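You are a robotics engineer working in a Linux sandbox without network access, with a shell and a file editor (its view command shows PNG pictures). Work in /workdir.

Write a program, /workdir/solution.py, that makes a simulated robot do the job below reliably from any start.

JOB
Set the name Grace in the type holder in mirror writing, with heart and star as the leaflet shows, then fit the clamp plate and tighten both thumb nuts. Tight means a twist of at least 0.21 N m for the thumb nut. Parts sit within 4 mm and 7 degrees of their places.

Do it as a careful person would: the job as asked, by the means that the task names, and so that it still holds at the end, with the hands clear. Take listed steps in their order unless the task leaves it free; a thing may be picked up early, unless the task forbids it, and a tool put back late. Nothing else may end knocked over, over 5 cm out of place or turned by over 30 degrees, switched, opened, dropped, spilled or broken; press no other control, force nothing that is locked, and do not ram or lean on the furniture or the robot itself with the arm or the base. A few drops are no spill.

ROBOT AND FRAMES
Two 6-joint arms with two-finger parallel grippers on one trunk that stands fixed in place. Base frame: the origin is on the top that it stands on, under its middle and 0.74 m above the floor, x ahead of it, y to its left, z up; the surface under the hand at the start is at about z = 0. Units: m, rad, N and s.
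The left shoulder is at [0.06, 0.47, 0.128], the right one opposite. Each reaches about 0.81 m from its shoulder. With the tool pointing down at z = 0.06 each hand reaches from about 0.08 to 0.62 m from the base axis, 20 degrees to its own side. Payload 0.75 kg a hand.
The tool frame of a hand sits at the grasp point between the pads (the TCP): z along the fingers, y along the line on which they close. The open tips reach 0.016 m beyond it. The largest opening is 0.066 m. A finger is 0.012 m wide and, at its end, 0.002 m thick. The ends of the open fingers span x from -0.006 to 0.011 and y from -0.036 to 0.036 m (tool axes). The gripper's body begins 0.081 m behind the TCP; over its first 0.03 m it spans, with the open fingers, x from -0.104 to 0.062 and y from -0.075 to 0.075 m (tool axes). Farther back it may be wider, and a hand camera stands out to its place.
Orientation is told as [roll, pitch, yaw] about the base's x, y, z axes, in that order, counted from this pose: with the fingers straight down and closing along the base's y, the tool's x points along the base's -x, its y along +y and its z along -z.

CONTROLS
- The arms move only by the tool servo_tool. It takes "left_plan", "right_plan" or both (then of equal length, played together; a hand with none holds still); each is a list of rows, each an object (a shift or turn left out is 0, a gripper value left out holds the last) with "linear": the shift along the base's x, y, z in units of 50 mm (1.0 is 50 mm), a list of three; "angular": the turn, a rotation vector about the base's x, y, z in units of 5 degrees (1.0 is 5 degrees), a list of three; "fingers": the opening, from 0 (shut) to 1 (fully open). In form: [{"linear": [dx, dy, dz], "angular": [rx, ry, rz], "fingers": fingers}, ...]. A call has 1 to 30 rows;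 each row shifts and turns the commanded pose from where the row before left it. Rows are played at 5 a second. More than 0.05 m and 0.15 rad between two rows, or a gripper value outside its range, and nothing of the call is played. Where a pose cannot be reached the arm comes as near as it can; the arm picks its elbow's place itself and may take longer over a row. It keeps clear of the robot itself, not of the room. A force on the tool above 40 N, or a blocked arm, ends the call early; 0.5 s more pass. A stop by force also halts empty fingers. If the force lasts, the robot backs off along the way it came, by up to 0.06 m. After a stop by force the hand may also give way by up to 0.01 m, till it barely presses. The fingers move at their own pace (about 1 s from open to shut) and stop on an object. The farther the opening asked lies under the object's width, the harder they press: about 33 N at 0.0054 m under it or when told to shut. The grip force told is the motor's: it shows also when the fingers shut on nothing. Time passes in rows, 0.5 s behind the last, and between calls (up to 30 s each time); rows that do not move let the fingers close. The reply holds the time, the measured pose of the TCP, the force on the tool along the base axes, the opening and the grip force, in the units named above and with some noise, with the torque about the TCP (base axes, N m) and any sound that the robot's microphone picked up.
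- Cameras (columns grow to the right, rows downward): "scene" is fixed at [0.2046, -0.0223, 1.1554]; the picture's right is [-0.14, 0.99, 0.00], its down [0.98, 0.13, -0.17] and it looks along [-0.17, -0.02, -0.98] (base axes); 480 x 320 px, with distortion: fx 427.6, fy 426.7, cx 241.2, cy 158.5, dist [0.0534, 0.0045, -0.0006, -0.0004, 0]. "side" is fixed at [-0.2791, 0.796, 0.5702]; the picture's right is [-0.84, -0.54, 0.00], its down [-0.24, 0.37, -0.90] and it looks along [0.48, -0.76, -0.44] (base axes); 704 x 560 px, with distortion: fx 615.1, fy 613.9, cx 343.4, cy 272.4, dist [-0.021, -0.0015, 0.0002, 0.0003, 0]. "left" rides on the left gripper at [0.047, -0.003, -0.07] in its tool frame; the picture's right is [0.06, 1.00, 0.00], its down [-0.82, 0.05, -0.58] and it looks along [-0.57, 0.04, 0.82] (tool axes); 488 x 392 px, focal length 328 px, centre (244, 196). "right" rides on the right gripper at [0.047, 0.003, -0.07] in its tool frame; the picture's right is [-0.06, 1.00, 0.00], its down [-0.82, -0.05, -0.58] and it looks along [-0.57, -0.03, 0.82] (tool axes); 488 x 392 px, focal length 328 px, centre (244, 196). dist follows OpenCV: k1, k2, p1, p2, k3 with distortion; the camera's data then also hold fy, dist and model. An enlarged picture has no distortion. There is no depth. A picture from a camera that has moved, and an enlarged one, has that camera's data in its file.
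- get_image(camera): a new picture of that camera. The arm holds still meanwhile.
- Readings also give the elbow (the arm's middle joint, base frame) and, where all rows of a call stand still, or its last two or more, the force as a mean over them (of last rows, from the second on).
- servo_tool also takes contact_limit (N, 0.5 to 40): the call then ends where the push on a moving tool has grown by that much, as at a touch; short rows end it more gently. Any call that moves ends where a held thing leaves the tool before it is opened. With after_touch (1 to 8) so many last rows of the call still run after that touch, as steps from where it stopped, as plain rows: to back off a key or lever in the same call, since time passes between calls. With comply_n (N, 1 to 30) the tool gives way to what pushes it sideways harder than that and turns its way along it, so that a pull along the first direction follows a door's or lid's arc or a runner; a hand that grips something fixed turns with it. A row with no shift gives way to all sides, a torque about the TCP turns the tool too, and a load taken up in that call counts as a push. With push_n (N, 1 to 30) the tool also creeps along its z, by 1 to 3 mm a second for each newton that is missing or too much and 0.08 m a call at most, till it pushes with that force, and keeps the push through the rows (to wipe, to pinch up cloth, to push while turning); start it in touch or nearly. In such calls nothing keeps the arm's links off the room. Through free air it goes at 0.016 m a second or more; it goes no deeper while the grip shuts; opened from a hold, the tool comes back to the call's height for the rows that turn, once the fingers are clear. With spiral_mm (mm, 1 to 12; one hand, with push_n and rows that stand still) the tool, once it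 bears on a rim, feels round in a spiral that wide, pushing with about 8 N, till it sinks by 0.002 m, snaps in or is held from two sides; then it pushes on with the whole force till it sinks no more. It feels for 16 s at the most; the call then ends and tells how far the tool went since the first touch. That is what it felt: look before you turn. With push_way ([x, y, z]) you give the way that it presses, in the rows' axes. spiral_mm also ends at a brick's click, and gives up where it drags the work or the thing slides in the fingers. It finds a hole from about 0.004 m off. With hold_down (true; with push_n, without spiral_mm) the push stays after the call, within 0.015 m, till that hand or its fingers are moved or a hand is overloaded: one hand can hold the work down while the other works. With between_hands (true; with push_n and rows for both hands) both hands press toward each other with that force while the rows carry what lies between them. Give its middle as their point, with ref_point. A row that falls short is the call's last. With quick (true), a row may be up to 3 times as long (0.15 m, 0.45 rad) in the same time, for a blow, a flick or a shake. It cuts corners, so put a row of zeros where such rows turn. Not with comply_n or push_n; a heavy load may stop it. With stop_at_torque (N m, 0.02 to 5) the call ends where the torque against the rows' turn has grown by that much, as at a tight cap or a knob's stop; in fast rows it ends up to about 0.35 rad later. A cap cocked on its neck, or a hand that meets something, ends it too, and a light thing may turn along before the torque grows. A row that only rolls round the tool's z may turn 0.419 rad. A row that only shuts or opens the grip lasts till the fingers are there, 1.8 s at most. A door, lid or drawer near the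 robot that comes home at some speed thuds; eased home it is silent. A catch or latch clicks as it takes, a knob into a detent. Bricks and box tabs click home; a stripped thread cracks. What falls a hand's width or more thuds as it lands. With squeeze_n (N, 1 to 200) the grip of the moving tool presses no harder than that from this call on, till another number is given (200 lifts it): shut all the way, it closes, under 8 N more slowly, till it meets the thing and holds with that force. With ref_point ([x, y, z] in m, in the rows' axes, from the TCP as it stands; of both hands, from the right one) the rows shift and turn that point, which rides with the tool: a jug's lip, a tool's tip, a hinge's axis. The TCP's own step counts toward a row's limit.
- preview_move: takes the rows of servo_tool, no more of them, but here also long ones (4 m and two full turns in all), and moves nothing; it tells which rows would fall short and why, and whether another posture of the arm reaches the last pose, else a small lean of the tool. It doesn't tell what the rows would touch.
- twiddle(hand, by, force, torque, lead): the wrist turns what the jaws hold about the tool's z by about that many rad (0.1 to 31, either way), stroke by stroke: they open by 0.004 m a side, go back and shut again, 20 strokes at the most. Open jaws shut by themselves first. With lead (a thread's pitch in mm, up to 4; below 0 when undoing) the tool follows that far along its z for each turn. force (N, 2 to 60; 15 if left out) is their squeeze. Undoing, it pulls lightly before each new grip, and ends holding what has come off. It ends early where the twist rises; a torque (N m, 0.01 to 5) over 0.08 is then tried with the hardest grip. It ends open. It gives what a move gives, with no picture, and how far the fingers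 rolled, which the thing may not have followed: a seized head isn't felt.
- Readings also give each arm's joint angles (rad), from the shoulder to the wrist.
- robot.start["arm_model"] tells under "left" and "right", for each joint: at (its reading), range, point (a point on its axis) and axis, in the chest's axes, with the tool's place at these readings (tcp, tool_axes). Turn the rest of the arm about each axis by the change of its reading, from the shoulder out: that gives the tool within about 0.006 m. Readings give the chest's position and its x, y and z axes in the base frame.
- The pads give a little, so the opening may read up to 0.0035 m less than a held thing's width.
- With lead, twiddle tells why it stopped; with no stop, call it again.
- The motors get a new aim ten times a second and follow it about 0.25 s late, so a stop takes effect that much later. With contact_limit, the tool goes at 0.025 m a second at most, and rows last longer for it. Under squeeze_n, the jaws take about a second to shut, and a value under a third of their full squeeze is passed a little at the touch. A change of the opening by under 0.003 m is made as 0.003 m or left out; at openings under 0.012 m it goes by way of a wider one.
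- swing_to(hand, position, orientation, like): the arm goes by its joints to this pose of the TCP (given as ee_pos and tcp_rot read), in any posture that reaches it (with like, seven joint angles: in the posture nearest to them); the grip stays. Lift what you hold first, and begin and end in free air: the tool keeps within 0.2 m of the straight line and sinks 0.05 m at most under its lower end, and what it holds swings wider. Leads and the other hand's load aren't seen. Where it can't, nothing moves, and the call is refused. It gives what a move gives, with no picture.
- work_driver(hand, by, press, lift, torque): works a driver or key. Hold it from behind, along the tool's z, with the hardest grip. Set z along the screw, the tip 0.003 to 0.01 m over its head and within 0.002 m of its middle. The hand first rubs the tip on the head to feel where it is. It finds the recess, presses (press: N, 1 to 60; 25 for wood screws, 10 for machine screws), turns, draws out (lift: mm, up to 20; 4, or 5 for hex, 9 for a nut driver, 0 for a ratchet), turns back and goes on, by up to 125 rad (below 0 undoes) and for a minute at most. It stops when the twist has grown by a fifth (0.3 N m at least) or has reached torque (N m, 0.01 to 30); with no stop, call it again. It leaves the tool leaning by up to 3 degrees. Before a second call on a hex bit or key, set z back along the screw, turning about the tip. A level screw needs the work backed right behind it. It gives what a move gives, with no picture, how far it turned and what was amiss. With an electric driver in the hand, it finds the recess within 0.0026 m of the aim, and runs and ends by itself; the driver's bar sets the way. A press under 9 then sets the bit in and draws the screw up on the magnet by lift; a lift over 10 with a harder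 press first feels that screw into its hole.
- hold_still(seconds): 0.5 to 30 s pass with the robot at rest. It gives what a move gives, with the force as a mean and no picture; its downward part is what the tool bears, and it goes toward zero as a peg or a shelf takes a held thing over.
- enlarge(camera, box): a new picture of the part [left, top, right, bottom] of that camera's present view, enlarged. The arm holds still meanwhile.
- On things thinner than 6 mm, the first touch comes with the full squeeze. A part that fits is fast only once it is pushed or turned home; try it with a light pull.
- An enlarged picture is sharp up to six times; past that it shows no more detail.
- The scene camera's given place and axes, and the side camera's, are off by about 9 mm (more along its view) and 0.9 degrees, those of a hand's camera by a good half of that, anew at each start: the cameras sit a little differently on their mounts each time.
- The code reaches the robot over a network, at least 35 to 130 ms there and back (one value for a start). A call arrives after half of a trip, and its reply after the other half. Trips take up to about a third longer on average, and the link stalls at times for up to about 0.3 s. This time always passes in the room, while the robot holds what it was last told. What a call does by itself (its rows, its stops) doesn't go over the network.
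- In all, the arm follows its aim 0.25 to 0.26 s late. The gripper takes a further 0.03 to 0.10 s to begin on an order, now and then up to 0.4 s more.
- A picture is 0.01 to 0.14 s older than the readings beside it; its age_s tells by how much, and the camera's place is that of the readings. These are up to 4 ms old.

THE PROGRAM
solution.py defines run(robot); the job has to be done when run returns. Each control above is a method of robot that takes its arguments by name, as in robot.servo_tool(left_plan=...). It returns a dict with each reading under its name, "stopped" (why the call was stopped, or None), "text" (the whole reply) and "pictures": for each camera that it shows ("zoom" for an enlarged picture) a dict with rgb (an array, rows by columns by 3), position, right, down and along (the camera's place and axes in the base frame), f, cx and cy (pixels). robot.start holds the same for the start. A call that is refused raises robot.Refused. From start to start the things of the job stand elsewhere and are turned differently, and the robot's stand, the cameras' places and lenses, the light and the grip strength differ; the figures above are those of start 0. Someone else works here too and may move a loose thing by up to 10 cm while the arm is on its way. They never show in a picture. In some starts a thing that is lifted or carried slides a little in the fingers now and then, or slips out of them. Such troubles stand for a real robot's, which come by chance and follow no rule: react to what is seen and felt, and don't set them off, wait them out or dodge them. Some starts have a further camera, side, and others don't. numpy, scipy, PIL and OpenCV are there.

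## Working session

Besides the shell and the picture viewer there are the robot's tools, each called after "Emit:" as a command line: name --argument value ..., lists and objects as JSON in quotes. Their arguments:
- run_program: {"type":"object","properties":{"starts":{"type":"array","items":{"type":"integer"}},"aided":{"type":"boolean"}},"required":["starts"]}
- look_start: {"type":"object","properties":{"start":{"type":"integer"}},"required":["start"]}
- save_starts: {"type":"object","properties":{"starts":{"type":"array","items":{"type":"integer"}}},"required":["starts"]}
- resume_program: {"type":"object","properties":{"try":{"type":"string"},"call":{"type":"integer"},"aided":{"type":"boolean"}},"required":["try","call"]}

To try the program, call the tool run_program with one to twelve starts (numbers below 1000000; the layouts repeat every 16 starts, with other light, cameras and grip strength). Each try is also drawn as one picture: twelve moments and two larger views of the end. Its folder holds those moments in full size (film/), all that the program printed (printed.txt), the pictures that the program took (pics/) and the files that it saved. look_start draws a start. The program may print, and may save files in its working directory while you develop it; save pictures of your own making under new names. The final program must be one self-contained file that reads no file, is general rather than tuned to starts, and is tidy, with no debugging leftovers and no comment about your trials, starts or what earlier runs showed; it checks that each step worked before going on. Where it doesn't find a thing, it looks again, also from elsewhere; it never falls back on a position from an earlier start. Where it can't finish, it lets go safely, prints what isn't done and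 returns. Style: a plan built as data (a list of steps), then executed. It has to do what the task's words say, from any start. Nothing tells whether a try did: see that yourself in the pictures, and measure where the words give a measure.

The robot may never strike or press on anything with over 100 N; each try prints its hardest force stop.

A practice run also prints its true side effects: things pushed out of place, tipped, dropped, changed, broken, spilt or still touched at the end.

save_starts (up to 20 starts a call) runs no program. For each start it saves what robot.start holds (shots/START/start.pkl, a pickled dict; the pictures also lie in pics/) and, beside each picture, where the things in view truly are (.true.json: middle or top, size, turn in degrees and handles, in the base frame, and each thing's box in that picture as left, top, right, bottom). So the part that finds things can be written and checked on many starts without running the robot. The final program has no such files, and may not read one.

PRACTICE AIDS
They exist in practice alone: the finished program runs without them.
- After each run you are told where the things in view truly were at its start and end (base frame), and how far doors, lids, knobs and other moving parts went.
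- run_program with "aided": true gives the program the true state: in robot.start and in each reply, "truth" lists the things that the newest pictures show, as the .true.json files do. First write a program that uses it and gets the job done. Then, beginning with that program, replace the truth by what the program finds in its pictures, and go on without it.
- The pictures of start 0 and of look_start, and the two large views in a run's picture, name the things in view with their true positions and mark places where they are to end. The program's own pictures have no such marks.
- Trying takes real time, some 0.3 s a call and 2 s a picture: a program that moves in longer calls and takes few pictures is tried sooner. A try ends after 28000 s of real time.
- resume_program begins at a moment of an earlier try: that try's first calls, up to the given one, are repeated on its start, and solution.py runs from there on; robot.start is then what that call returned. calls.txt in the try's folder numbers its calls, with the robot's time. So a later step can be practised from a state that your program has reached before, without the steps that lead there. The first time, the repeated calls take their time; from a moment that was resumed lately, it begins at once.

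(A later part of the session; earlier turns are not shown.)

```bash
cd /workdir && wc -l src/*.py && ls
```

```text
   85 src/10_geometry.py
   88 src/20_shapes.py
  169 src/30_vision.py
  141 src/40_parts.py
   86 src/50_map.py
  211 src/60_arm.py
  153 src/70_survey.py
  640 src/80_job.py
 1573 total
__pycache__
build.sh
dev
pics
runs
shots
solution.py
src
start0
tmp
```

```bash
cd /workdir && cat src/80_job.py
```

```text
# ------------------------------------------------------------------ handling things

ROW = ["star", "E", "C", "A", "R", "G", "heart"]
STUDS = {"far nut": -STUD_OFFSET, "near nut": STUD_OFFSET}
SHAPES = {**TYPES, "holder": HOLDER, "plate": PLATE, "stud": STUD, **dict.fromkeys(STUDS, NUT)}
HALF_TURN = spin(Z, math.pi)
QUARTERS = [np.eye(4), HALF_TURN, spin(Z, 90 * DEG), spin(Z, -90 * DEG)]
TRAVEL_LEVEL, FIRM_TOUCH, CROWDED = 58 * MM, 13, 3

# How a thing is taken: its width and height, the fingers' opening, the height of their tips, the place of its middle
# along the tool's x, the turns about its own z at which it is the same to the fingers, and those of a grasp across it.
Grip = namedtuple("Grip", "width height opening tips ahead turns across", defaults=(MM, QUARTERS[:2], ()))
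GRIPS = {
    **dict.fromkeys(TYPES, Grip(TYPE_BODY, TYPE_HEIGHT, 40 * MM, 11.5 * MM, across=QUARTERS[2:])),
    **dict.fromkeys(STUDS, Grip(2 * NUT_RADIUS, NUT_HEIGHT, 44 * MM, 3 * MM, 0.5 * MM,
                                [spin(Z, k * 20 * DEG) for k in range(18)])),
    "plate": Grip(PLATE_SIZE[1], PLATE_HEIGHT, 54 * MM, 0.5 * MM, 2 * MM),
}


def ways_to_lie(name):
    """The shape and the grip for each way in which a type or a nut may lie after a fall."""
    if name in STUDS:
        return {"rim": (fallen_nut(90 * DEG), GRIPS[name]._replace(height=2 * NUT_RADIUS, tips=8 * MM, turns=QUARTERS[:2])),
                "head": (fallen_nut(math.pi), GRIPS[name]._replace(tips=6 * MM))}
    shape, slope = TYPES[name], 10 * DEG
    flat, sloping = ([base @ turn for turn in QUARTERS[2:]] for base in (shift(4.5 * MM), shift(6.5 * MM) @ spin(Y, -slope)))
    return {"side": (fallen_type(shape, 0, 90 * DEG), Grip(TYPE_FOOT, shape.width, 36 * MM, 7 * MM, across=flat)),
            "end": (fallen_type(shape, 90 * DEG, 90 * DEG + slope), Grip(TYPE_HEIGHT, 25 * MM, 36 * MM, 9 * MM, across=sloping)),
            "head": (fallen_type(shape, 90 * DEG, math.pi), Grip(TYPE_FOOT, TYPE_HEIGHT, 38 * MM, 9 * MM, across=QUARTERS[2:]))}


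FALLEN = {name: {f"{name} on its {part}": way for part, way in ways_to_lie(name).items()} for name in (*TYPES, *STUDS)}
SHAPES.update({way: shape for ways in FALLEN.values() for way, (shape, _) in ways.items()})
GRIPS.update({way: grip for ways in FALLEN.values() for way, (_, grip) in ways.items()})
# To stand a thing up, the hand takes it leaning by the first angle and turns it by the second.
LEAN, TIP = -42 * DEG, 82 * DEG

# Where the table is looked at from: a camera, and the bearing of the arms, counted toward the middle.
OUTLOOKS = [("scene", -45), ("scene", -80), ("right", 20), ("right", 60), ("right", 100), ("left", 50), ("left", 90)]


def grasp_of(name, lean=0.0):
    """The tool's pose in the frame of a thing that it takes, leaning about the line on which the fingers close."""
    grip = GRIPS[name]
    middle = shift(z=(grip.tips + grip.height) / 2)
    upright = DOWN @ shift(x=-grip.ahead, z=-FINGER_TIP - grip.tips)
    return shift(13 * MM * lean, 0, 4 * MM * abs(lean)) @ middle @ spin(Y, lean) @ invert(middle) @ upright


def within(miss, xyz, rpy):
    return (abs(miss) <= np.sqrt(np.diag(spread(xyz, rpy)))).all()


class Hands:
    """Finds, takes, carries and puts down things. `known` are those whose place on the map is believed,
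    `unsure` those of them that may have fallen over, `placed` those that are in the holder.
    `barren` are the places where a fallen thing was looked for in vain."""

    def __init__(self, robot):
        self.robot, self.world = robot, Map()
        self.arms = self.left, self.right = [Arm(robot, self.world, side) for side in ("left", "right")]
        self.world.enter(("scene", "mount"), spread(12, 0.9))
        self.known, self.unsure, self.placed, self.barren = set(), set(), [], []
        self.chart, self.room = None, 0.0

    # -------------------------------------------------------------- seeing

    def survey(self, *names):
        """Look over the table, from one place after another, till these things are known."""
        for camera, bearing in OUTLOOKS:
            if self.known.issuperset(names):
                return
            for arm in self.arms:
                self.park(arm, bearing * DEG, 0.2)
            if camera == "scene":
                view = View(self.robot.get_image(camera=camera)["pictures"][camera])
                sight = Sight(view, camera, view.told, {"mount": np.eye(6)}, np.eye(4))
            else:
                arm = getattr(self, camera)
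                if not arm.load:
                    arm.grip(FULL_OPENING)
                sight = arm.look()
            pose = self.world.camera(sight)
            self.take_in(Chart(enlargements(self.robot, camera, sight.view, pose), pose), sight)
        if not self.known.issuperset(names):
            raise Trouble("cannot find " + ", ".join(sorted(set(names) - self.known)))

    def take_in(self, chart, sight):
        """Enter in the map what the chart shows of the things that are not known."""
        poses = self.world.poses
        lost = (GRIPS.keys() & poses.keys()) - self.known

        def new_nuts(*sketch):
            return [nut for nut in chart.patches(*sketch)
                    if all(apart(nut, poses[name]) > 22 * MM for name in self.known & set(STUDS))]

        found = {**chart.types(), **dict(zip(["holder"], chart.holders())), **dict(zip(["plate"], chart.plates())),
                 **dict(zip([name for name in STUDS if name not in self.known], new_nuts("nut", 0.52, 2)))}
        self.unsure |= lost & found.keys() & STUDS.keys()
        if sight.sensor == "scene":
            for name in lost & FALLEN.keys() - found.keys():
                patches = chart.patches("fallen type", 0.72, 2) if name in TYPES else new_nuts("fallen nut", 0.72, 5)
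                if patches:
                    found[name] = min(patches, key=lambda patch: apart(patch, poses[name])
                                      + sum(apart(patch, place) < 25 * MM for place in self.barren))
                    self.unsure.add(name)
            found["spot"], self.room = chart.free_spot([arm.shoulder for arm in self.arms], 55 * MM)
            found["yard"], _ = chart.free_spot([self.left.shoulder], 150 * MM)
            self.chart, self.known = chart, self.known - {"spot", "yard"}
        for name in sorted(set(found) - self.known):
            pose, doubt = found[name], spread((0, 0, 5), (14, 3, 0)) if name == "plate" else spread((0, 0, 0.3), (0.1, 0.1, 0))
            if name in lost:
                pose, doubt = self.raised(name, pose, chart.eye), 2 * doubt + spread((0, 0, 2), (3, 3, 0))
            self.world.sighted(name, sight, pose, doubt)
            self.known.add(name)

    def raised(self, name, pose, eye):
        """Where a thing is that seems to have this pose, if it lies on the holder or on the plate."""
        steps = np.outer(np.arange(40) * MM, (eye - pose[:3, 3]) / (eye - pose[:3, 3])[2])
        depths = [SHAPES[base].hides(self.world.poses[base], pose[:3, 3] + steps[1:], eye).sum()
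                  for base in self.known & {"holder", "plate"} - {name}]
        return shift(*steps[max(depths, default=0)]) @ pose

    def screens(self, arm, sight, name):
        """The things that may hide part of the named one."""
        eye = invert(self.world.camera(sight))
        others = {other: eye @ self.world.poses[other] for other in ["holder"] + self.placed}
        if arm.load:
            others[arm.load] = invert(arm.mount) @ arm.hold
        return [(SHAPES[other], pose) for other, pose in others.items() if other != name]

    def see(self, arm, sight, name):
        """Find the thing in this picture and enter that in the map. Tells whether it was there."""
        guess, doubt, _ = self.world.expect(name, sight)
        screens = self.screens(arm, sight, name)
        found = locate(SHAPES[name], sight.view, guess, doubt, screens)
        if found.share < SHAPES[name].enough or found.count < 20:
            return False
        if name in TYPES and name not in self.placed:
            if any(fit(other, sight.view, guess, doubt, screens, start=found.pose).share > found.share + 0.04
                   for other in TYPES.values()):
                return False
        self.world.learn(name, sight, found)
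        return True

    def see_load(self, arm, sight):
        """Find how the load sits between the fingers. Tells whether it is there."""
        guess, axes, best = invert(arm.mount) @ arm.hold, np.kron(np.eye(2), arm.hold[:3, :3]), None
        for slack in (0.4, 2.5):
            doubt = axes.T @ spread(np.multiply((1, 0.5, 1), slack), (1, 2 * slack + 1, slack + 1)) @ axes
            found = locate(SHAPES[arm.load], sight.view, guess, doubt, self.screens(arm, sight, arm.load))
            best = found if best is None or found.share > best.share + 0.1 else best
            if best.share > 0.8:
                break
        if best.share < SHAPES[arm.load].enough:
            return False
        arm.hold = arm.mount @ best.pose
        return True

    def watch(self, arm, marks):
        """Take a picture and find the load and the marks in it. At least one of the marks has to show."""
        sight = arm.look()
        if arm.load and not self.see_load(arm, sight):
            raise Trouble(f"{arm.load} is not seen in the hand")
        for slack in (0, 3):
            self.world.loosen((arm.side, "local"), spread(slack, slack / 6))
            if any([self.see(arm, sight, name) for name in marks]) or not marks:
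                return
        if marks[0] not in self.placed:
            self.known.discard(marks[0])
        raise Trouble(f"{marks[0]} is not where it was")

    # -------------------------------------------------------------- moving

    def route(self, arm, pose):
        """The way to a pose of the tool: up, inward, round the shoulder, outward and down."""
        hanging = abs(arm.hold[2, 3]) + 0.1 * SHAPES[arm.load].radius if arm.load else FINGER_TIP
        start, end = (arm.polar(shift(z=max(0, TRAVEL_LEVEL + hanging - at[2, 3])) @ at) for at in (arm.pose, pose))
        trunk = arm.polar(np.eye(4))[1]
        crossing = (start[1] - trunk) * (end[1] - trunk) < 0
        between = []
        if crossing or abs(end[1] - start[1]) > 25 * DEG:
            radius = np.clip(min(start[0], end[0]), 0.2, 0.27 if crossing else REACH)
            between = [np.r_[radius, at[1], max(start[2], end[2]), at[3:]] for at in (start, end)]
        return [arm.from_polar(polar) for polar in (start, *between, end)] + [pose]

    def travel(self, arm, pose, opening=None):
        arm.move(*self.route(arm, pose), opening=opening)

    def park(self, arm, bearing=50 * DEG, height=0.12):
        """Draw the hand in to its shoulder, at a bearing that is counted toward the middle."""
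        inward = -np.sign(arm.shoulder[1])
        pose = arm.from_polar(np.array([0.21, inward * bearing, height, 0, 0, 0]))
        if apart(pose, arm.pose) > 20 * MM:
            self.travel(arm, pose)

    def go(self, arm, anchor, goal, marks, **options):
        """Move the load, or the empty tool, to a pose in the anchor's frame, and look. Gives the miss."""
        arm.move(self.world.poses[anchor] @ goal @ invert(arm.hold), **{"pace": SLOW, **options})
        self.watch(arm, marks)
        return gap(goal, invert(self.world.poses[anchor]) @ arm.pose @ arm.hold)

    def steer(self, arm, anchor, goal, marks, xyz, rpy):
        """Go there and correct, till the miss is within so many millimetres and degrees or hardly more."""
        sag = arm.sag
        for tries in range(7):
            miss = self.go(arm, anchor, goal, marks)
            if within(miss / (1 + 0.25 * tries), xyz, rpy):
                return
            if np.linalg.norm(miss[:3]) > 2.5 * MM and (arm.force > FIRM_TOUCH or tries > 3):
                break
        arm.sag = sag
        raise (Blocked if miss[2] > 2.5 * MM else Trouble)(f"the {arm.side} hand does not come to rest over {anchor}")

    def reaches(self, arm, pose):
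        return arm.reaches(*self.route(arm, pose @ shift(z=-60 * MM)), pose)

    # -------------------------------------------------------------- taking and putting down

    def crowding(self, name, grasp):
        """How many points of the open fingers would meet other things."""
        poses = self.world.poses
        fingers = apply(poses[name] @ grasp, finger_shape(GRIPS[name].opening + 3 * MM).points)
        return sum(SHAPES[other].hides(poses[other], fingers, poses[name][:3, 3] + Z).sum()
                   for other in self.known & SHAPES.keys() - {name})

    def choose(self, arm, name, turns, leans):
        """The grasp that is in reach, leaves the fingers room and is easiest on the wrist; None without any."""
        pose, grip = self.world.poses[name], GRIPS[name]
        least = min(self.crowding(name, turn @ grasp_of(name)) for turn in (*grip.turns, *grip.across))
        easy = -np.sign(arm.shoulder[1]) * 45 * DEG * (arm.polar(pose)[0] > 0.24)
        for lean in leans:
            grasps = [turn @ grasp_of(name, lean * DEG) for turn in turns]
            grasps = [grasp for grasp in grasps if self.crowding(name, grasp) <= max(least, CROWDED)]
            for grasp in sorted(grasps, key=lambda grasp: abs(arm.polar(pose @ grasp)[5] - easy))[:9]:
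                if self.reaches(arm, pose @ grasp):
                    return grasp
        return None

    def approach(self, arm, name, grasp):
        """Bring the open fingers round a thing, with the tool at `grasp` in its frame. Tells whether they had room."""
        world, grip = self.world, GRIPS[name]
        clear = grip.height - grip.tips + 5 * MM
        looks = [(20 * MM, 110 * MM)] * (arm.doubt(name, world.poses[name] @ grasp) > 8 * MM) + [(0, 45 * MM)]
        for back, height in looks:
            self.travel(arm, world.poses[name] @ grasp @ shift(back, 0, -clear - height), grip.opening)
            self.watch(arm, [name])
        if name == "plate":
            self.steer(arm, name, grasp @ shift(z=-clear), [name], (2, 2, 3), 2)
            for opening in (grip.opening, grip.width + 3 * MM):
                arm.grip(opening)
                overhang = abs(world.poses[name][2, 1]) * (opening - grip.width + 3 * MM) / 2
                self.go(arm, name, grasp @ shift(z=0.5 * MM - overhang), [name], pace=SLOW / 2, touching=True)
            return True
        if self.crowding(name, grasp) > CROWDED:
            return False
        with suppress(Blocked):
            self.steer(arm, name, grasp @ shift(z=-clear), [name], (2, 2, 3), 2)
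            self.steer(arm, name, grasp, [name], 1.2, 1.5)
            return True
        return False

    def drag(self, arm, name):
        """Draw a thing toward open ground, with the shut fingers pressed on its top."""
        pose = self.world.poses[name]
        top = level(apply(pose, GRIPS[name].height * Z), yaw_of(arm.pose @ DOWN)) @ DOWN @ shift(-3 * MM, 0, -FINGER_TIP)
        arm.move(shift(z=30 * MM) @ top, pace=2 * SLOW)
< truncated lines 271-333 >
...elf.park(arm)

    def inspect(self, name):
        """See from two sides how a thing lies. Enters that in the map and gives its name."""
        world, sights = self.world, []
        arm = min(self.arms, key=lambda arm: arm.polar(world.poses[name])[0])
        radius, bearing, height = arm.polar(world.poses[name])[:3]
        for yaw in (-55 * DEG, 55 * DEG):
            above = arm.from_polar(np.array([radius, bearing, height + 75 * MM, 0, 0, yaw]))
            self.travel(arm, above @ shift(25 * MM), FULL_OPENING)
            sights.append(arm.look())
        self.park(arm)

        def trial(way, turn):
            pose, share = world.poses[name] @ turn, 0.0
            for sight, doubt in zip(sights, (world.expect(name, sights[0])[1] + spread((5, 5, 0), (0, 0, 18)), spread(2.5, 3))):
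                camera = world.camera(sight)
                found = locate(SHAPES[way], sight.view, invert(camera) @ pose, doubt, self.screens(arm, sight, name))
                pose, share = camera @ found.pose, share + found.share / 2
            return share, way, pose

        share, way, pose = max((trial(*each) for each in product((name, *FALLEN[name]), QUARTERS)), key=lambda each: each[0])
        self.known.discard(name)
        self.unsure.discard(name)
        if share < 0.55:
            self.barren.append(world.poses[name])
            raise Trouble(f"it is not clear how {name} lies")
        world.put(way, pose, spread((3, 3, 1.5), 2))
        return way

    def stand_up(self, name):
        """If a thing has fallen over, take it one stage nearer to standing: the right hand brings it to the free spot,
        the left one carries it to the yard, where the hand has room to lean, and tips it there toward its foot."""
        way = self.inspect(name)
        if way == name:
            self.known.add(name)
            return
        if self.take(way) is self.right:
            self.put_down(self.right)
        else:
            arm, yard, tips = self.left, self.world.poses["yard"], GRIPS[way].tips
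            leaning = shift(2 * MM, 0, tips + MM) @ spin(Y, LEAN) @ shift(z=-tips)
            yaws = [spin(Z, arm.polar(yard)[1] - yaw_of(yard) + yaw * DEG) for yaw in (90, -90, 45, -45, 0)]
            self.put_down(arm, "yard", [yaw for yaw in yaws if self.reaches(arm, yard @ yaw @ leaning @ grasp_of(way))])
            if self.pick(arm, way, [leaning]):
                self.put_down(arm, "yard", [yaw @ tipped(SHAPES[way].points, TIP) for yaw in yaws])
        middle = apply(self.world.poses[way] @ SHAPES[way].rest, GRIPS[name].height / 2 * Z)
        self.world.put(name, level(middle * (1, 1, 0), yaw_of(self.world.poses[way])), spread((3, 3, 1), (2, 2, 0)))
        self.known.add(name)
        self.unsure.add(name)

    def fetch(self, name):
        """Get a thing into the right hand, held as it is to be fitted. What that hand cannot take so
        goes to the free spot first."""
        fitting = [HALF_TURN] if name in TYPES else GRIPS[name].turns, (0, -20, 20) if name == "plate" else (0,)
        if self.right.load == name:
            return
        for arm in self.arms:
            if arm.load:
                self.put_down(arm)
        self.survey(name, "holder", "spot")
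        for _ in range(5):
            if name in self.unsure:
                self.stand_up(name)
        if name in self.unsure:
            raise Trouble(f"{name} does not stand up")
        self.park(self.left)
        if not self.pick(self.right, name, *fitting):
            self.park(self.right)
            self.put_down(self.take(name))
            if not self.pick(self.right, name, *fitting):
                self.known.discard("spot")
                raise Trouble(f"{name} is out of reach where it was put")

    def recover(self):
        """After trouble: lift the hands and find out what they still hold. What is held awry is put down."""
        for arm in self.arms:
            name = arm.load
            if name and arm.opening < GRIPS[name].width / 2:
                self.world.poses[name], arm.load, arm.hold = arm.pose @ arm.hold, None, np.eye(4)
            if not arm.load:
                arm.grip(max(arm.opening, 40 * MM))
            arm.move(shift(z=np.clip(0.09 - arm.pose[2, 3], 0, 30 * MM)) @ arm.pose, pace=2 * SLOW)
            if arm.load and not self.see_load(arm, arm.look()):
                self.put_down(arm)
            if not arm.load:
                self.known.discard(name)


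# ------------------------------------------------------------------ the job

# Where a part is aimed at one try after another, in parts of its play.
NUDGES = [(0, 0), (0, 0), (1, 0), (-1, 0), (0, -1), (0, 1), (0, 0), (1, -1), (-1, 1), (-1, -1), (1, 1), (0, 0)]

# The fingertips' height over the holder while they turn a nut, one stroke, and the part of it by which the hand
# is already turned when it sets a nut on its stud, so that the camera has the row in view.
TURNING_LEVEL, STROKE, ASKEW = 10.5 * MM, 160 * DEG, 90 * DEG
THREAD_START, PITCH = 11.7 * MM, MM
SNUG, TIGHT = 0.1, 0.31


class Job(Hands):
    def prepare(self, _):
        for bearing in (-45, -70, -20):
            for arm in self.arms:
                self.park(arm, bearing * DEG, 0.2)
            if all([arm.calibrate() for arm in self.arms]):
                return
        raise Trouble("the hand cameras do not show the fingers")

    def in_holder(self, name):
        return invert(self.world.poses["holder"]) @ self.world.poses[name]

    def facing(self, goal):
        """The goal for the load, turned so that the camera is on the side of the handle."""
        arm = self.right
        return max((goal @ turn for turn in GRIPS[arm.load].turns), key=lambda pose: (pose @ invert(arm.hold))[0, 0])

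    def hover(self, goal, marks):
        """Carry the load to a pose over the holder, and look."""
        self.survey("holder")
        self.travel(self.right, self.world.poses["holder"] @ goal @ invert(self.right.hold))
        self.watch(self.right, marks)

    def sinks(self, aim, marks, depth):
        """Lower the load by `depth` from a pose. Tells whether it went about half of that way or more."""
        miss = self.go(self.right, "holder", shift(z=-depth) @ aim, marks, pace=SLOW / 2, touching=True)
        return miss[2] < 0.58 * depth

    def enter(self, entry, marks, play, depths):
        """Lower the load from the pose at which it meets its rim or stud to one depth after another."""
        arm = self.right
        for nudge in NUDGES:
            aim = shift(*np.multiply(nudge, play) * MM) @ entry
            self.steer(arm, "holder", shift(z=2 * MM) @ aim, marks, (*np.maximum(play, 0.6), 1.2), (1.5, 1.5, 0.8))
            if all(self.sinks(aim, marks, depth * MM) for depth in depths):
                return
        raise Trouble(f"{arm.load} does not go in")

    def check(self, name, goal, marks, xyz, rpy):
        """See that a part that was let go of sits where it should."""
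        self.watch(self.right, marks)
        self.watch(self.right, [name])
        if not within(gap(goal, self.in_holder(name)), xyz, rpy):
            raise Trouble(f"{name} does not sit right")
        self.placed.append(name)

    def set_type(self, name):
        """Lower a type into the slot and slide it up to the one before it."""
        arm, end = self.right, -SLOT_SIZE[0] / 2
        if self.placed:
            end = self.in_holder(self.placed[-1])[0, 3] + TYPES[self.placed[-1]].width / 2
        goal, marks = shift(end + TYPES[name].width / 2, 0, -SLOT_DEPTH), ["holder"] + self.placed[-2:]
        spare, play = {ROW[0]: (6 * MM, 2), ROW[-1]: (0.6 * MM, 0.5)}.get(name, (3 * MM, 1.2))
        entry = shift(spare, 0, SLOT_DEPTH) @ goal
        self.fetch(name)
        self.hover(shift(7 * MM, 0, 26 * MM) @ entry, marks)
        self.steer(arm, "holder", shift(6 * MM, 0, 21 * MM) @ entry, marks, (2, 3, 4), 2)
        self.steer(arm, "holder", shift(4 * MM, 0, 7 * MM) @ entry, marks, 2, 2)
        self.enter(entry, marks, (play, 0.4), (4.7, 9))
        miss = self.go(arm, "holder", shift(-3 * MM, 1.5 * MM) @ goal, marks, pace=SLOW / 3, touching=True)
        pose = self.world.poses["holder"] @ shift(miss[0] - 3 * MM, miss[1] + 1.5 * MM) @ goal
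        self.release(arm, pose, spread((0.7, 0.7, 1), 1.5))
        self.check(name, goal, marks, (2.5, 2, 3.5), 5)

    def measure_holder(self, _):
        """See the empty holder from the side, and from its handle as the hand will come to it."""
        self.survey("holder")
        self.measure_row(None)
        self.hover(shift(-40 * MM, 0, 75 * MM) @ HALF_TURN @ DOWN, ["holder"])

    def measure_row(self, _):
        """See from the side how the types stand between the slot's ends and the studs."""
        self.world.loosen("holder", spread((1.5, 0, 0.5), 0))
        for x in (-15 * MM, 15 * MM):
            self.hover(shift(x, 0, 120 * MM) @ spin(Z, 90 * DEG) @ DOWN, self.placed + ["holder"])

    def fit_plate(self, name):
        """Lower the plate over both studs and the types."""
        arm, marks = self.right, ROW[:5]
        self.fetch(name)
        goal = self.facing(np.eye(4))
        self.hover(shift(z=35 * MM) @ goal, marks)
        self.steer(arm, "holder", shift(z=STUD_HEIGHT + 6 * MM) @ goal, marks, 2, 1)
        self.enter(shift(z=STUD_HEIGHT) @ goal, marks, (0.7, 0.6), (3.4,))
        for y in np.array([1.5, 1, 0, 2, -1]) * MM:
            if self.go(arm, "holder", shift(0, y, 7 * MM) @ goal, marks, pace=SLOW / 2, touching=True)[2] < 3 * MM:
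                break
        else:
            raise Trouble("the plate does not go over the types")
        self.go(arm, "holder", shift(0, MM, MM) @ goal, marks, pace=SLOW / 2, touching=True)
        self.release(arm, self.world.poses["holder"] @ goal, spread((0.7, 0.7, 1.5), 0.7))
        self.check(name, goal, marks, (2.5, 2.5, 3.8), 2.5)

    def start_nut(self, name, marks):
        """Find the stud, set the nut on it and give it a first stroke."""
        arm, world = self.right, self.world
        self.fetch(name)
        askew = spin(Z, -ASKEW) @ self.facing(np.eye(4))
        aside = shift(STUDS[name], 12 * MM, STUD_HEIGHT + 20 * MM) @ askew
        self.hover(shift(z=10 * MM) @ aside, marks)
        world.put_on("holder", "stud", shift(STUDS[name]), spread((1.2, 0.8, 0.3), 0.1))
        self.steer(arm, "holder", aside, marks + ["stud"], 2, 2)
        entry = shift(*self.in_holder("stud")[:2, 3], STUD_HEIGHT) @ askew
        self.steer(arm, "holder", shift(z=7 * MM) @ entry, marks, 2, 2)
        self.enter(entry, marks, (0.6, 0.6), (3.4, 7.3))
        arm.load, arm.hold = None, np.eye(4)
        world.put_on("holder", name, shift(z=THREAD_START - STUD_HEIGHT) @ entry, spread((0.5, 0.5, 1), 1))
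        self.placed.append(name)
        self.stroke(name, marks, SNUG, ASKEW)

    def stroke(self, name, marks, torque, begun=0.0):
        """Turn the gripped nut, briskly while it runs free and in small steps once it bears, then open the fingers
        and turn them back. Tells whether the nut is down and has taken the torque."""
        arm, bears = self.right, False
        start = arm.aim[5] - begun
        arm.roll(8 * DEG)
        felt = [0.0] * 7 + [arm.torque]
        while arm.aim[5] < start + STROKE - DEG and not bears:
            if max(felt[-2:]) < SNUG:
                arm.roll(start + STROKE - arm.aim[5], stop_at_torque=SNUG)
                felt += [0.0, SNUG]
            else:
                arm.roll(np.clip((torque - arm.torque) / 0.02, 2, 8) * DEG)
                felt.append(arm.torque)
                bears = np.mean(felt[-3:]) >= torque or np.mean(felt[-8:]) >= 0.83 * torque
        cocked = bears and self.in_holder(name)[2, 3] > PLATE_HEIGHT + 3 * MM
        if cocked:
            arm.roll(start - arm.aim[5] - 40 * DEG)
        turn = arm.aim[5] - start - begun
        self.world.poses[name] = self.world.poses[name] @ spin(Z, -turn) @ shift(z=-PITCH * turn / (2 * math.pi))
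        self.world.loosen(name, spread(0.25, (0.2, 0.2, 5)))
        arm.grip(GRIPS[name].width + 11 * MM)
        sight = arm.look()
        for mark in marks:
            self.see(arm, sight, mark)
        arm.roll(start - arm.aim[5], quick=True)
        return bears and not cocked

    def turn_nut(self, name, torque):
        """Screw a nut down till it takes this torque."""
        arm, marks = self.right, (ROW[:2] if STUDS[name] < 0 else ROW[:-3:-1]) + ["plate"]
        grasp = shift(z=TURNING_LEVEL + FINGER_TIP) @ HALF_TURN @ DOWN
        if name not in self.placed:
            self.start_nut(name, marks)
        else:
            self.hover(shift(STUDS[name] + 40 * MM, 0, 40 * MM) @ grasp, marks)
            self.steer(arm, "holder", shift(STUDS[name], 0, 22 * MM) @ grasp, marks, (2, 2, 3), 2)
        for _ in range(24):
            axis = shift(*self.in_holder(name)[:2, 3]) @ grasp @ invert(arm.wrist)
            self.steer(arm, "holder", axis, marks + [name], (1.2, 1.2, 1.8), (1.2, 1.2, 5))
            if not self.close_on(arm, name):
                self.placed.remove(name)
                self.known.discard(name)
                raise Trouble(f"{name} is not on its stud")
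            if self.stroke(name, marks, torque):
                arm.move(shift(z=30 * MM) @ arm.pose, pace=2 * SLOW)
                return
        raise Trouble(f"{name} does not get tight")

    def screw_on(self, name):
        self.turn_nut(name, SNUG)

    def tighten(self, name):
        self.turn_nut(name, TIGHT)

    def leave(self, _):
        """Put down whatever is held and draw the hands back."""
        for arm in self.arms:
            if arm.load:
                self.put_down(arm)
            self.park(arm, height=0.2)


TRIES = 7
PLAN = [
    ("find the hand cameras' places", Job.prepare, None),
    ("measure the holder", Job.measure_holder, None),
    *((f"set the type {name}", Job.set_type, name) for name in ROW[:-1]),
    ("measure the gap that is left", Job.measure_row, None),
    (f"set the type {ROW[-1]}", Job.set_type, ROW[-1]),
    ("measure the row", Job.measure_row, None),
    ("fit the clamp plate", Job.fit_plate, "plate"),
    *((f"screw on the {name}", Job.screw_on, name) for name in STUDS),
    *((f"tighten the {name}", Job.tighten, name) for name in STUDS),
]


def attempt(job, words, action, name):
    """Do one step, and try again after trouble. Tells whether it was done."""
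    for tries in range(TRIES):
        try:
            if tries:
                job.recover()
            action(job, name)
            return True
        except (Trouble, job.robot.Refused) as trouble:
            print(f"{words}: {trouble}")
    return False


def run(robot):
    job, steps = Job(robot), list(PLAN)
    while steps and attempt(job, *steps[0]):
        steps.pop(0)
    if not attempt(job, "clear the hands", Job.leave, None):
        steps.append(("clear the hands",))
    print("Not done: " + "; ".join(step[0] for step in steps) if steps else "Done.")
```

```bash
cd /workdir && sed -n 265,337p src/80_job.py
```

```text
    def drag(self, arm, name):
        """Draw a thing toward open ground, with the shut fingers pressed on its top."""
        pose = self.world.poses[name]
        top = level(apply(pose, GRIPS[name].height * Z), yaw_of(arm.pose @ DOWN)) @ DOWN @ shift(-3 * MM, 0, -FINGER_TIP)
        arm.move(shift(z=30 * MM) @ top, pace=2 * SLOW)
        arm.grip(0)
        arm.move(shift(z=8 * MM) @ top, pace=SLOW)
        for place in (0 * Z, 25 * MM * self.chart.way_out(pose)):
            arm.move(shift(*place - 5 * MM * Z) @ top, pace=SLOW / 2, touching=True)
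        arm.move(shift(z=30 * MM) @ arm.pose, pace=SLOW)
        self.known -= {name.split(" on its ")[0], name}

    def close_on(self, arm, name):
        """Shut the fingers. Tells whether they stopped at the thing; if not, they open again."""
        arm.grip(0)
        held = GRIPS[name].width / 2 < arm.opening < GRIPS[name].width + 1.5 * MM
        if not held:
            arm.grip(GRIPS[name].opening)
        return held

    def pick(self, arm, name, turns, leans=(0,)):
        """Take a thing in one of these ways. Tells whether any of them was in reach."""
        grasp = self.choose(arm, name, turns, leans)
        if grasp is None:
            return False
        if not self.approach(arm, name, grasp):
            self.drag(arm, name)
            raise Trouble(f"the fingers had no room round {name}")
        hold = invert(arm.pose) @ self.world.poses[name]
        if not self.close_on(arm, name):
            raise Trouble(f"the fingers did not close on {name}")
        arm.load, arm.hold = name, shift(y=invert(grasp)[1, 3] - hold[1, 3]) @ hold
        arm.move(shift(z=10 * MM) @ arm.pose, pace=SLOW)
        self.watch(arm, [])
        return True

    def take(self, name):
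        """Take a thing in the plainest way that either arm manages. Gives that arm."""
        for turns, leans, arm in product((GRIPS[name].turns, GRIPS[name].across), ((0,), (20, -20)), self.arms):
            if self.pick(arm, name, turns, leans):
                return arm
        self.known.discard(name)
        raise Trouble(f"{name} is out of reach")

    def release(self, arm, pose, doubt):
        """Let go of the load, which is then expected at this pose, and lift the hand."""
        name = arm.load
        arm.grip(GRIPS[name].width + 11 * MM)
        arm.load, arm.hold = None, np.eye(4)
        self.world.put(name, pose, doubt)
        arm.move(shift(z=30 * MM) @ arm.pose, pace=2 * SLOW)

    def put_down(self, arm, place="spot", ways=None):
        """Set the load on a free place, in the first of these ways that is in reach, and draw the hand back."""
        name = arm.load
        if self.room < SHAPES[name].radius + 5 * MM:
            raise Trouble(f"there is no room to put {name} down")
        goals = [self.world.poses[place] @ way for way in ways or GRIPS[name].turns]
        goal = next((goal for goal in goals if self.reaches(arm, goal @ invert(arm.hold))), goals[0])
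        self.travel(arm, shift(z=12 * MM) @ goal @ invert(arm.hold))
        self.see_load(arm, arm.look())
        for depth in np.array([3, 7, 11]) * MM:
            arm.move(shift(z=-depth) @ goal @ invert(arm.hold), pace=SLOW, touching=True)
            x, y, z = gap(goal, arm.pose @ arm.hold)[:3]
            if z > 2.5 * MM - depth:
                break
        self.release(arm, shift(x, y) @ goal, spread((3, 3, 0.2), (0.1, 0.1, 3)))
        self.park(arm)

    def inspect(self, name):
        """See from two sides how a thing lies. Enters that in the map and gives its name."""
        world, sights = self.world, []
```

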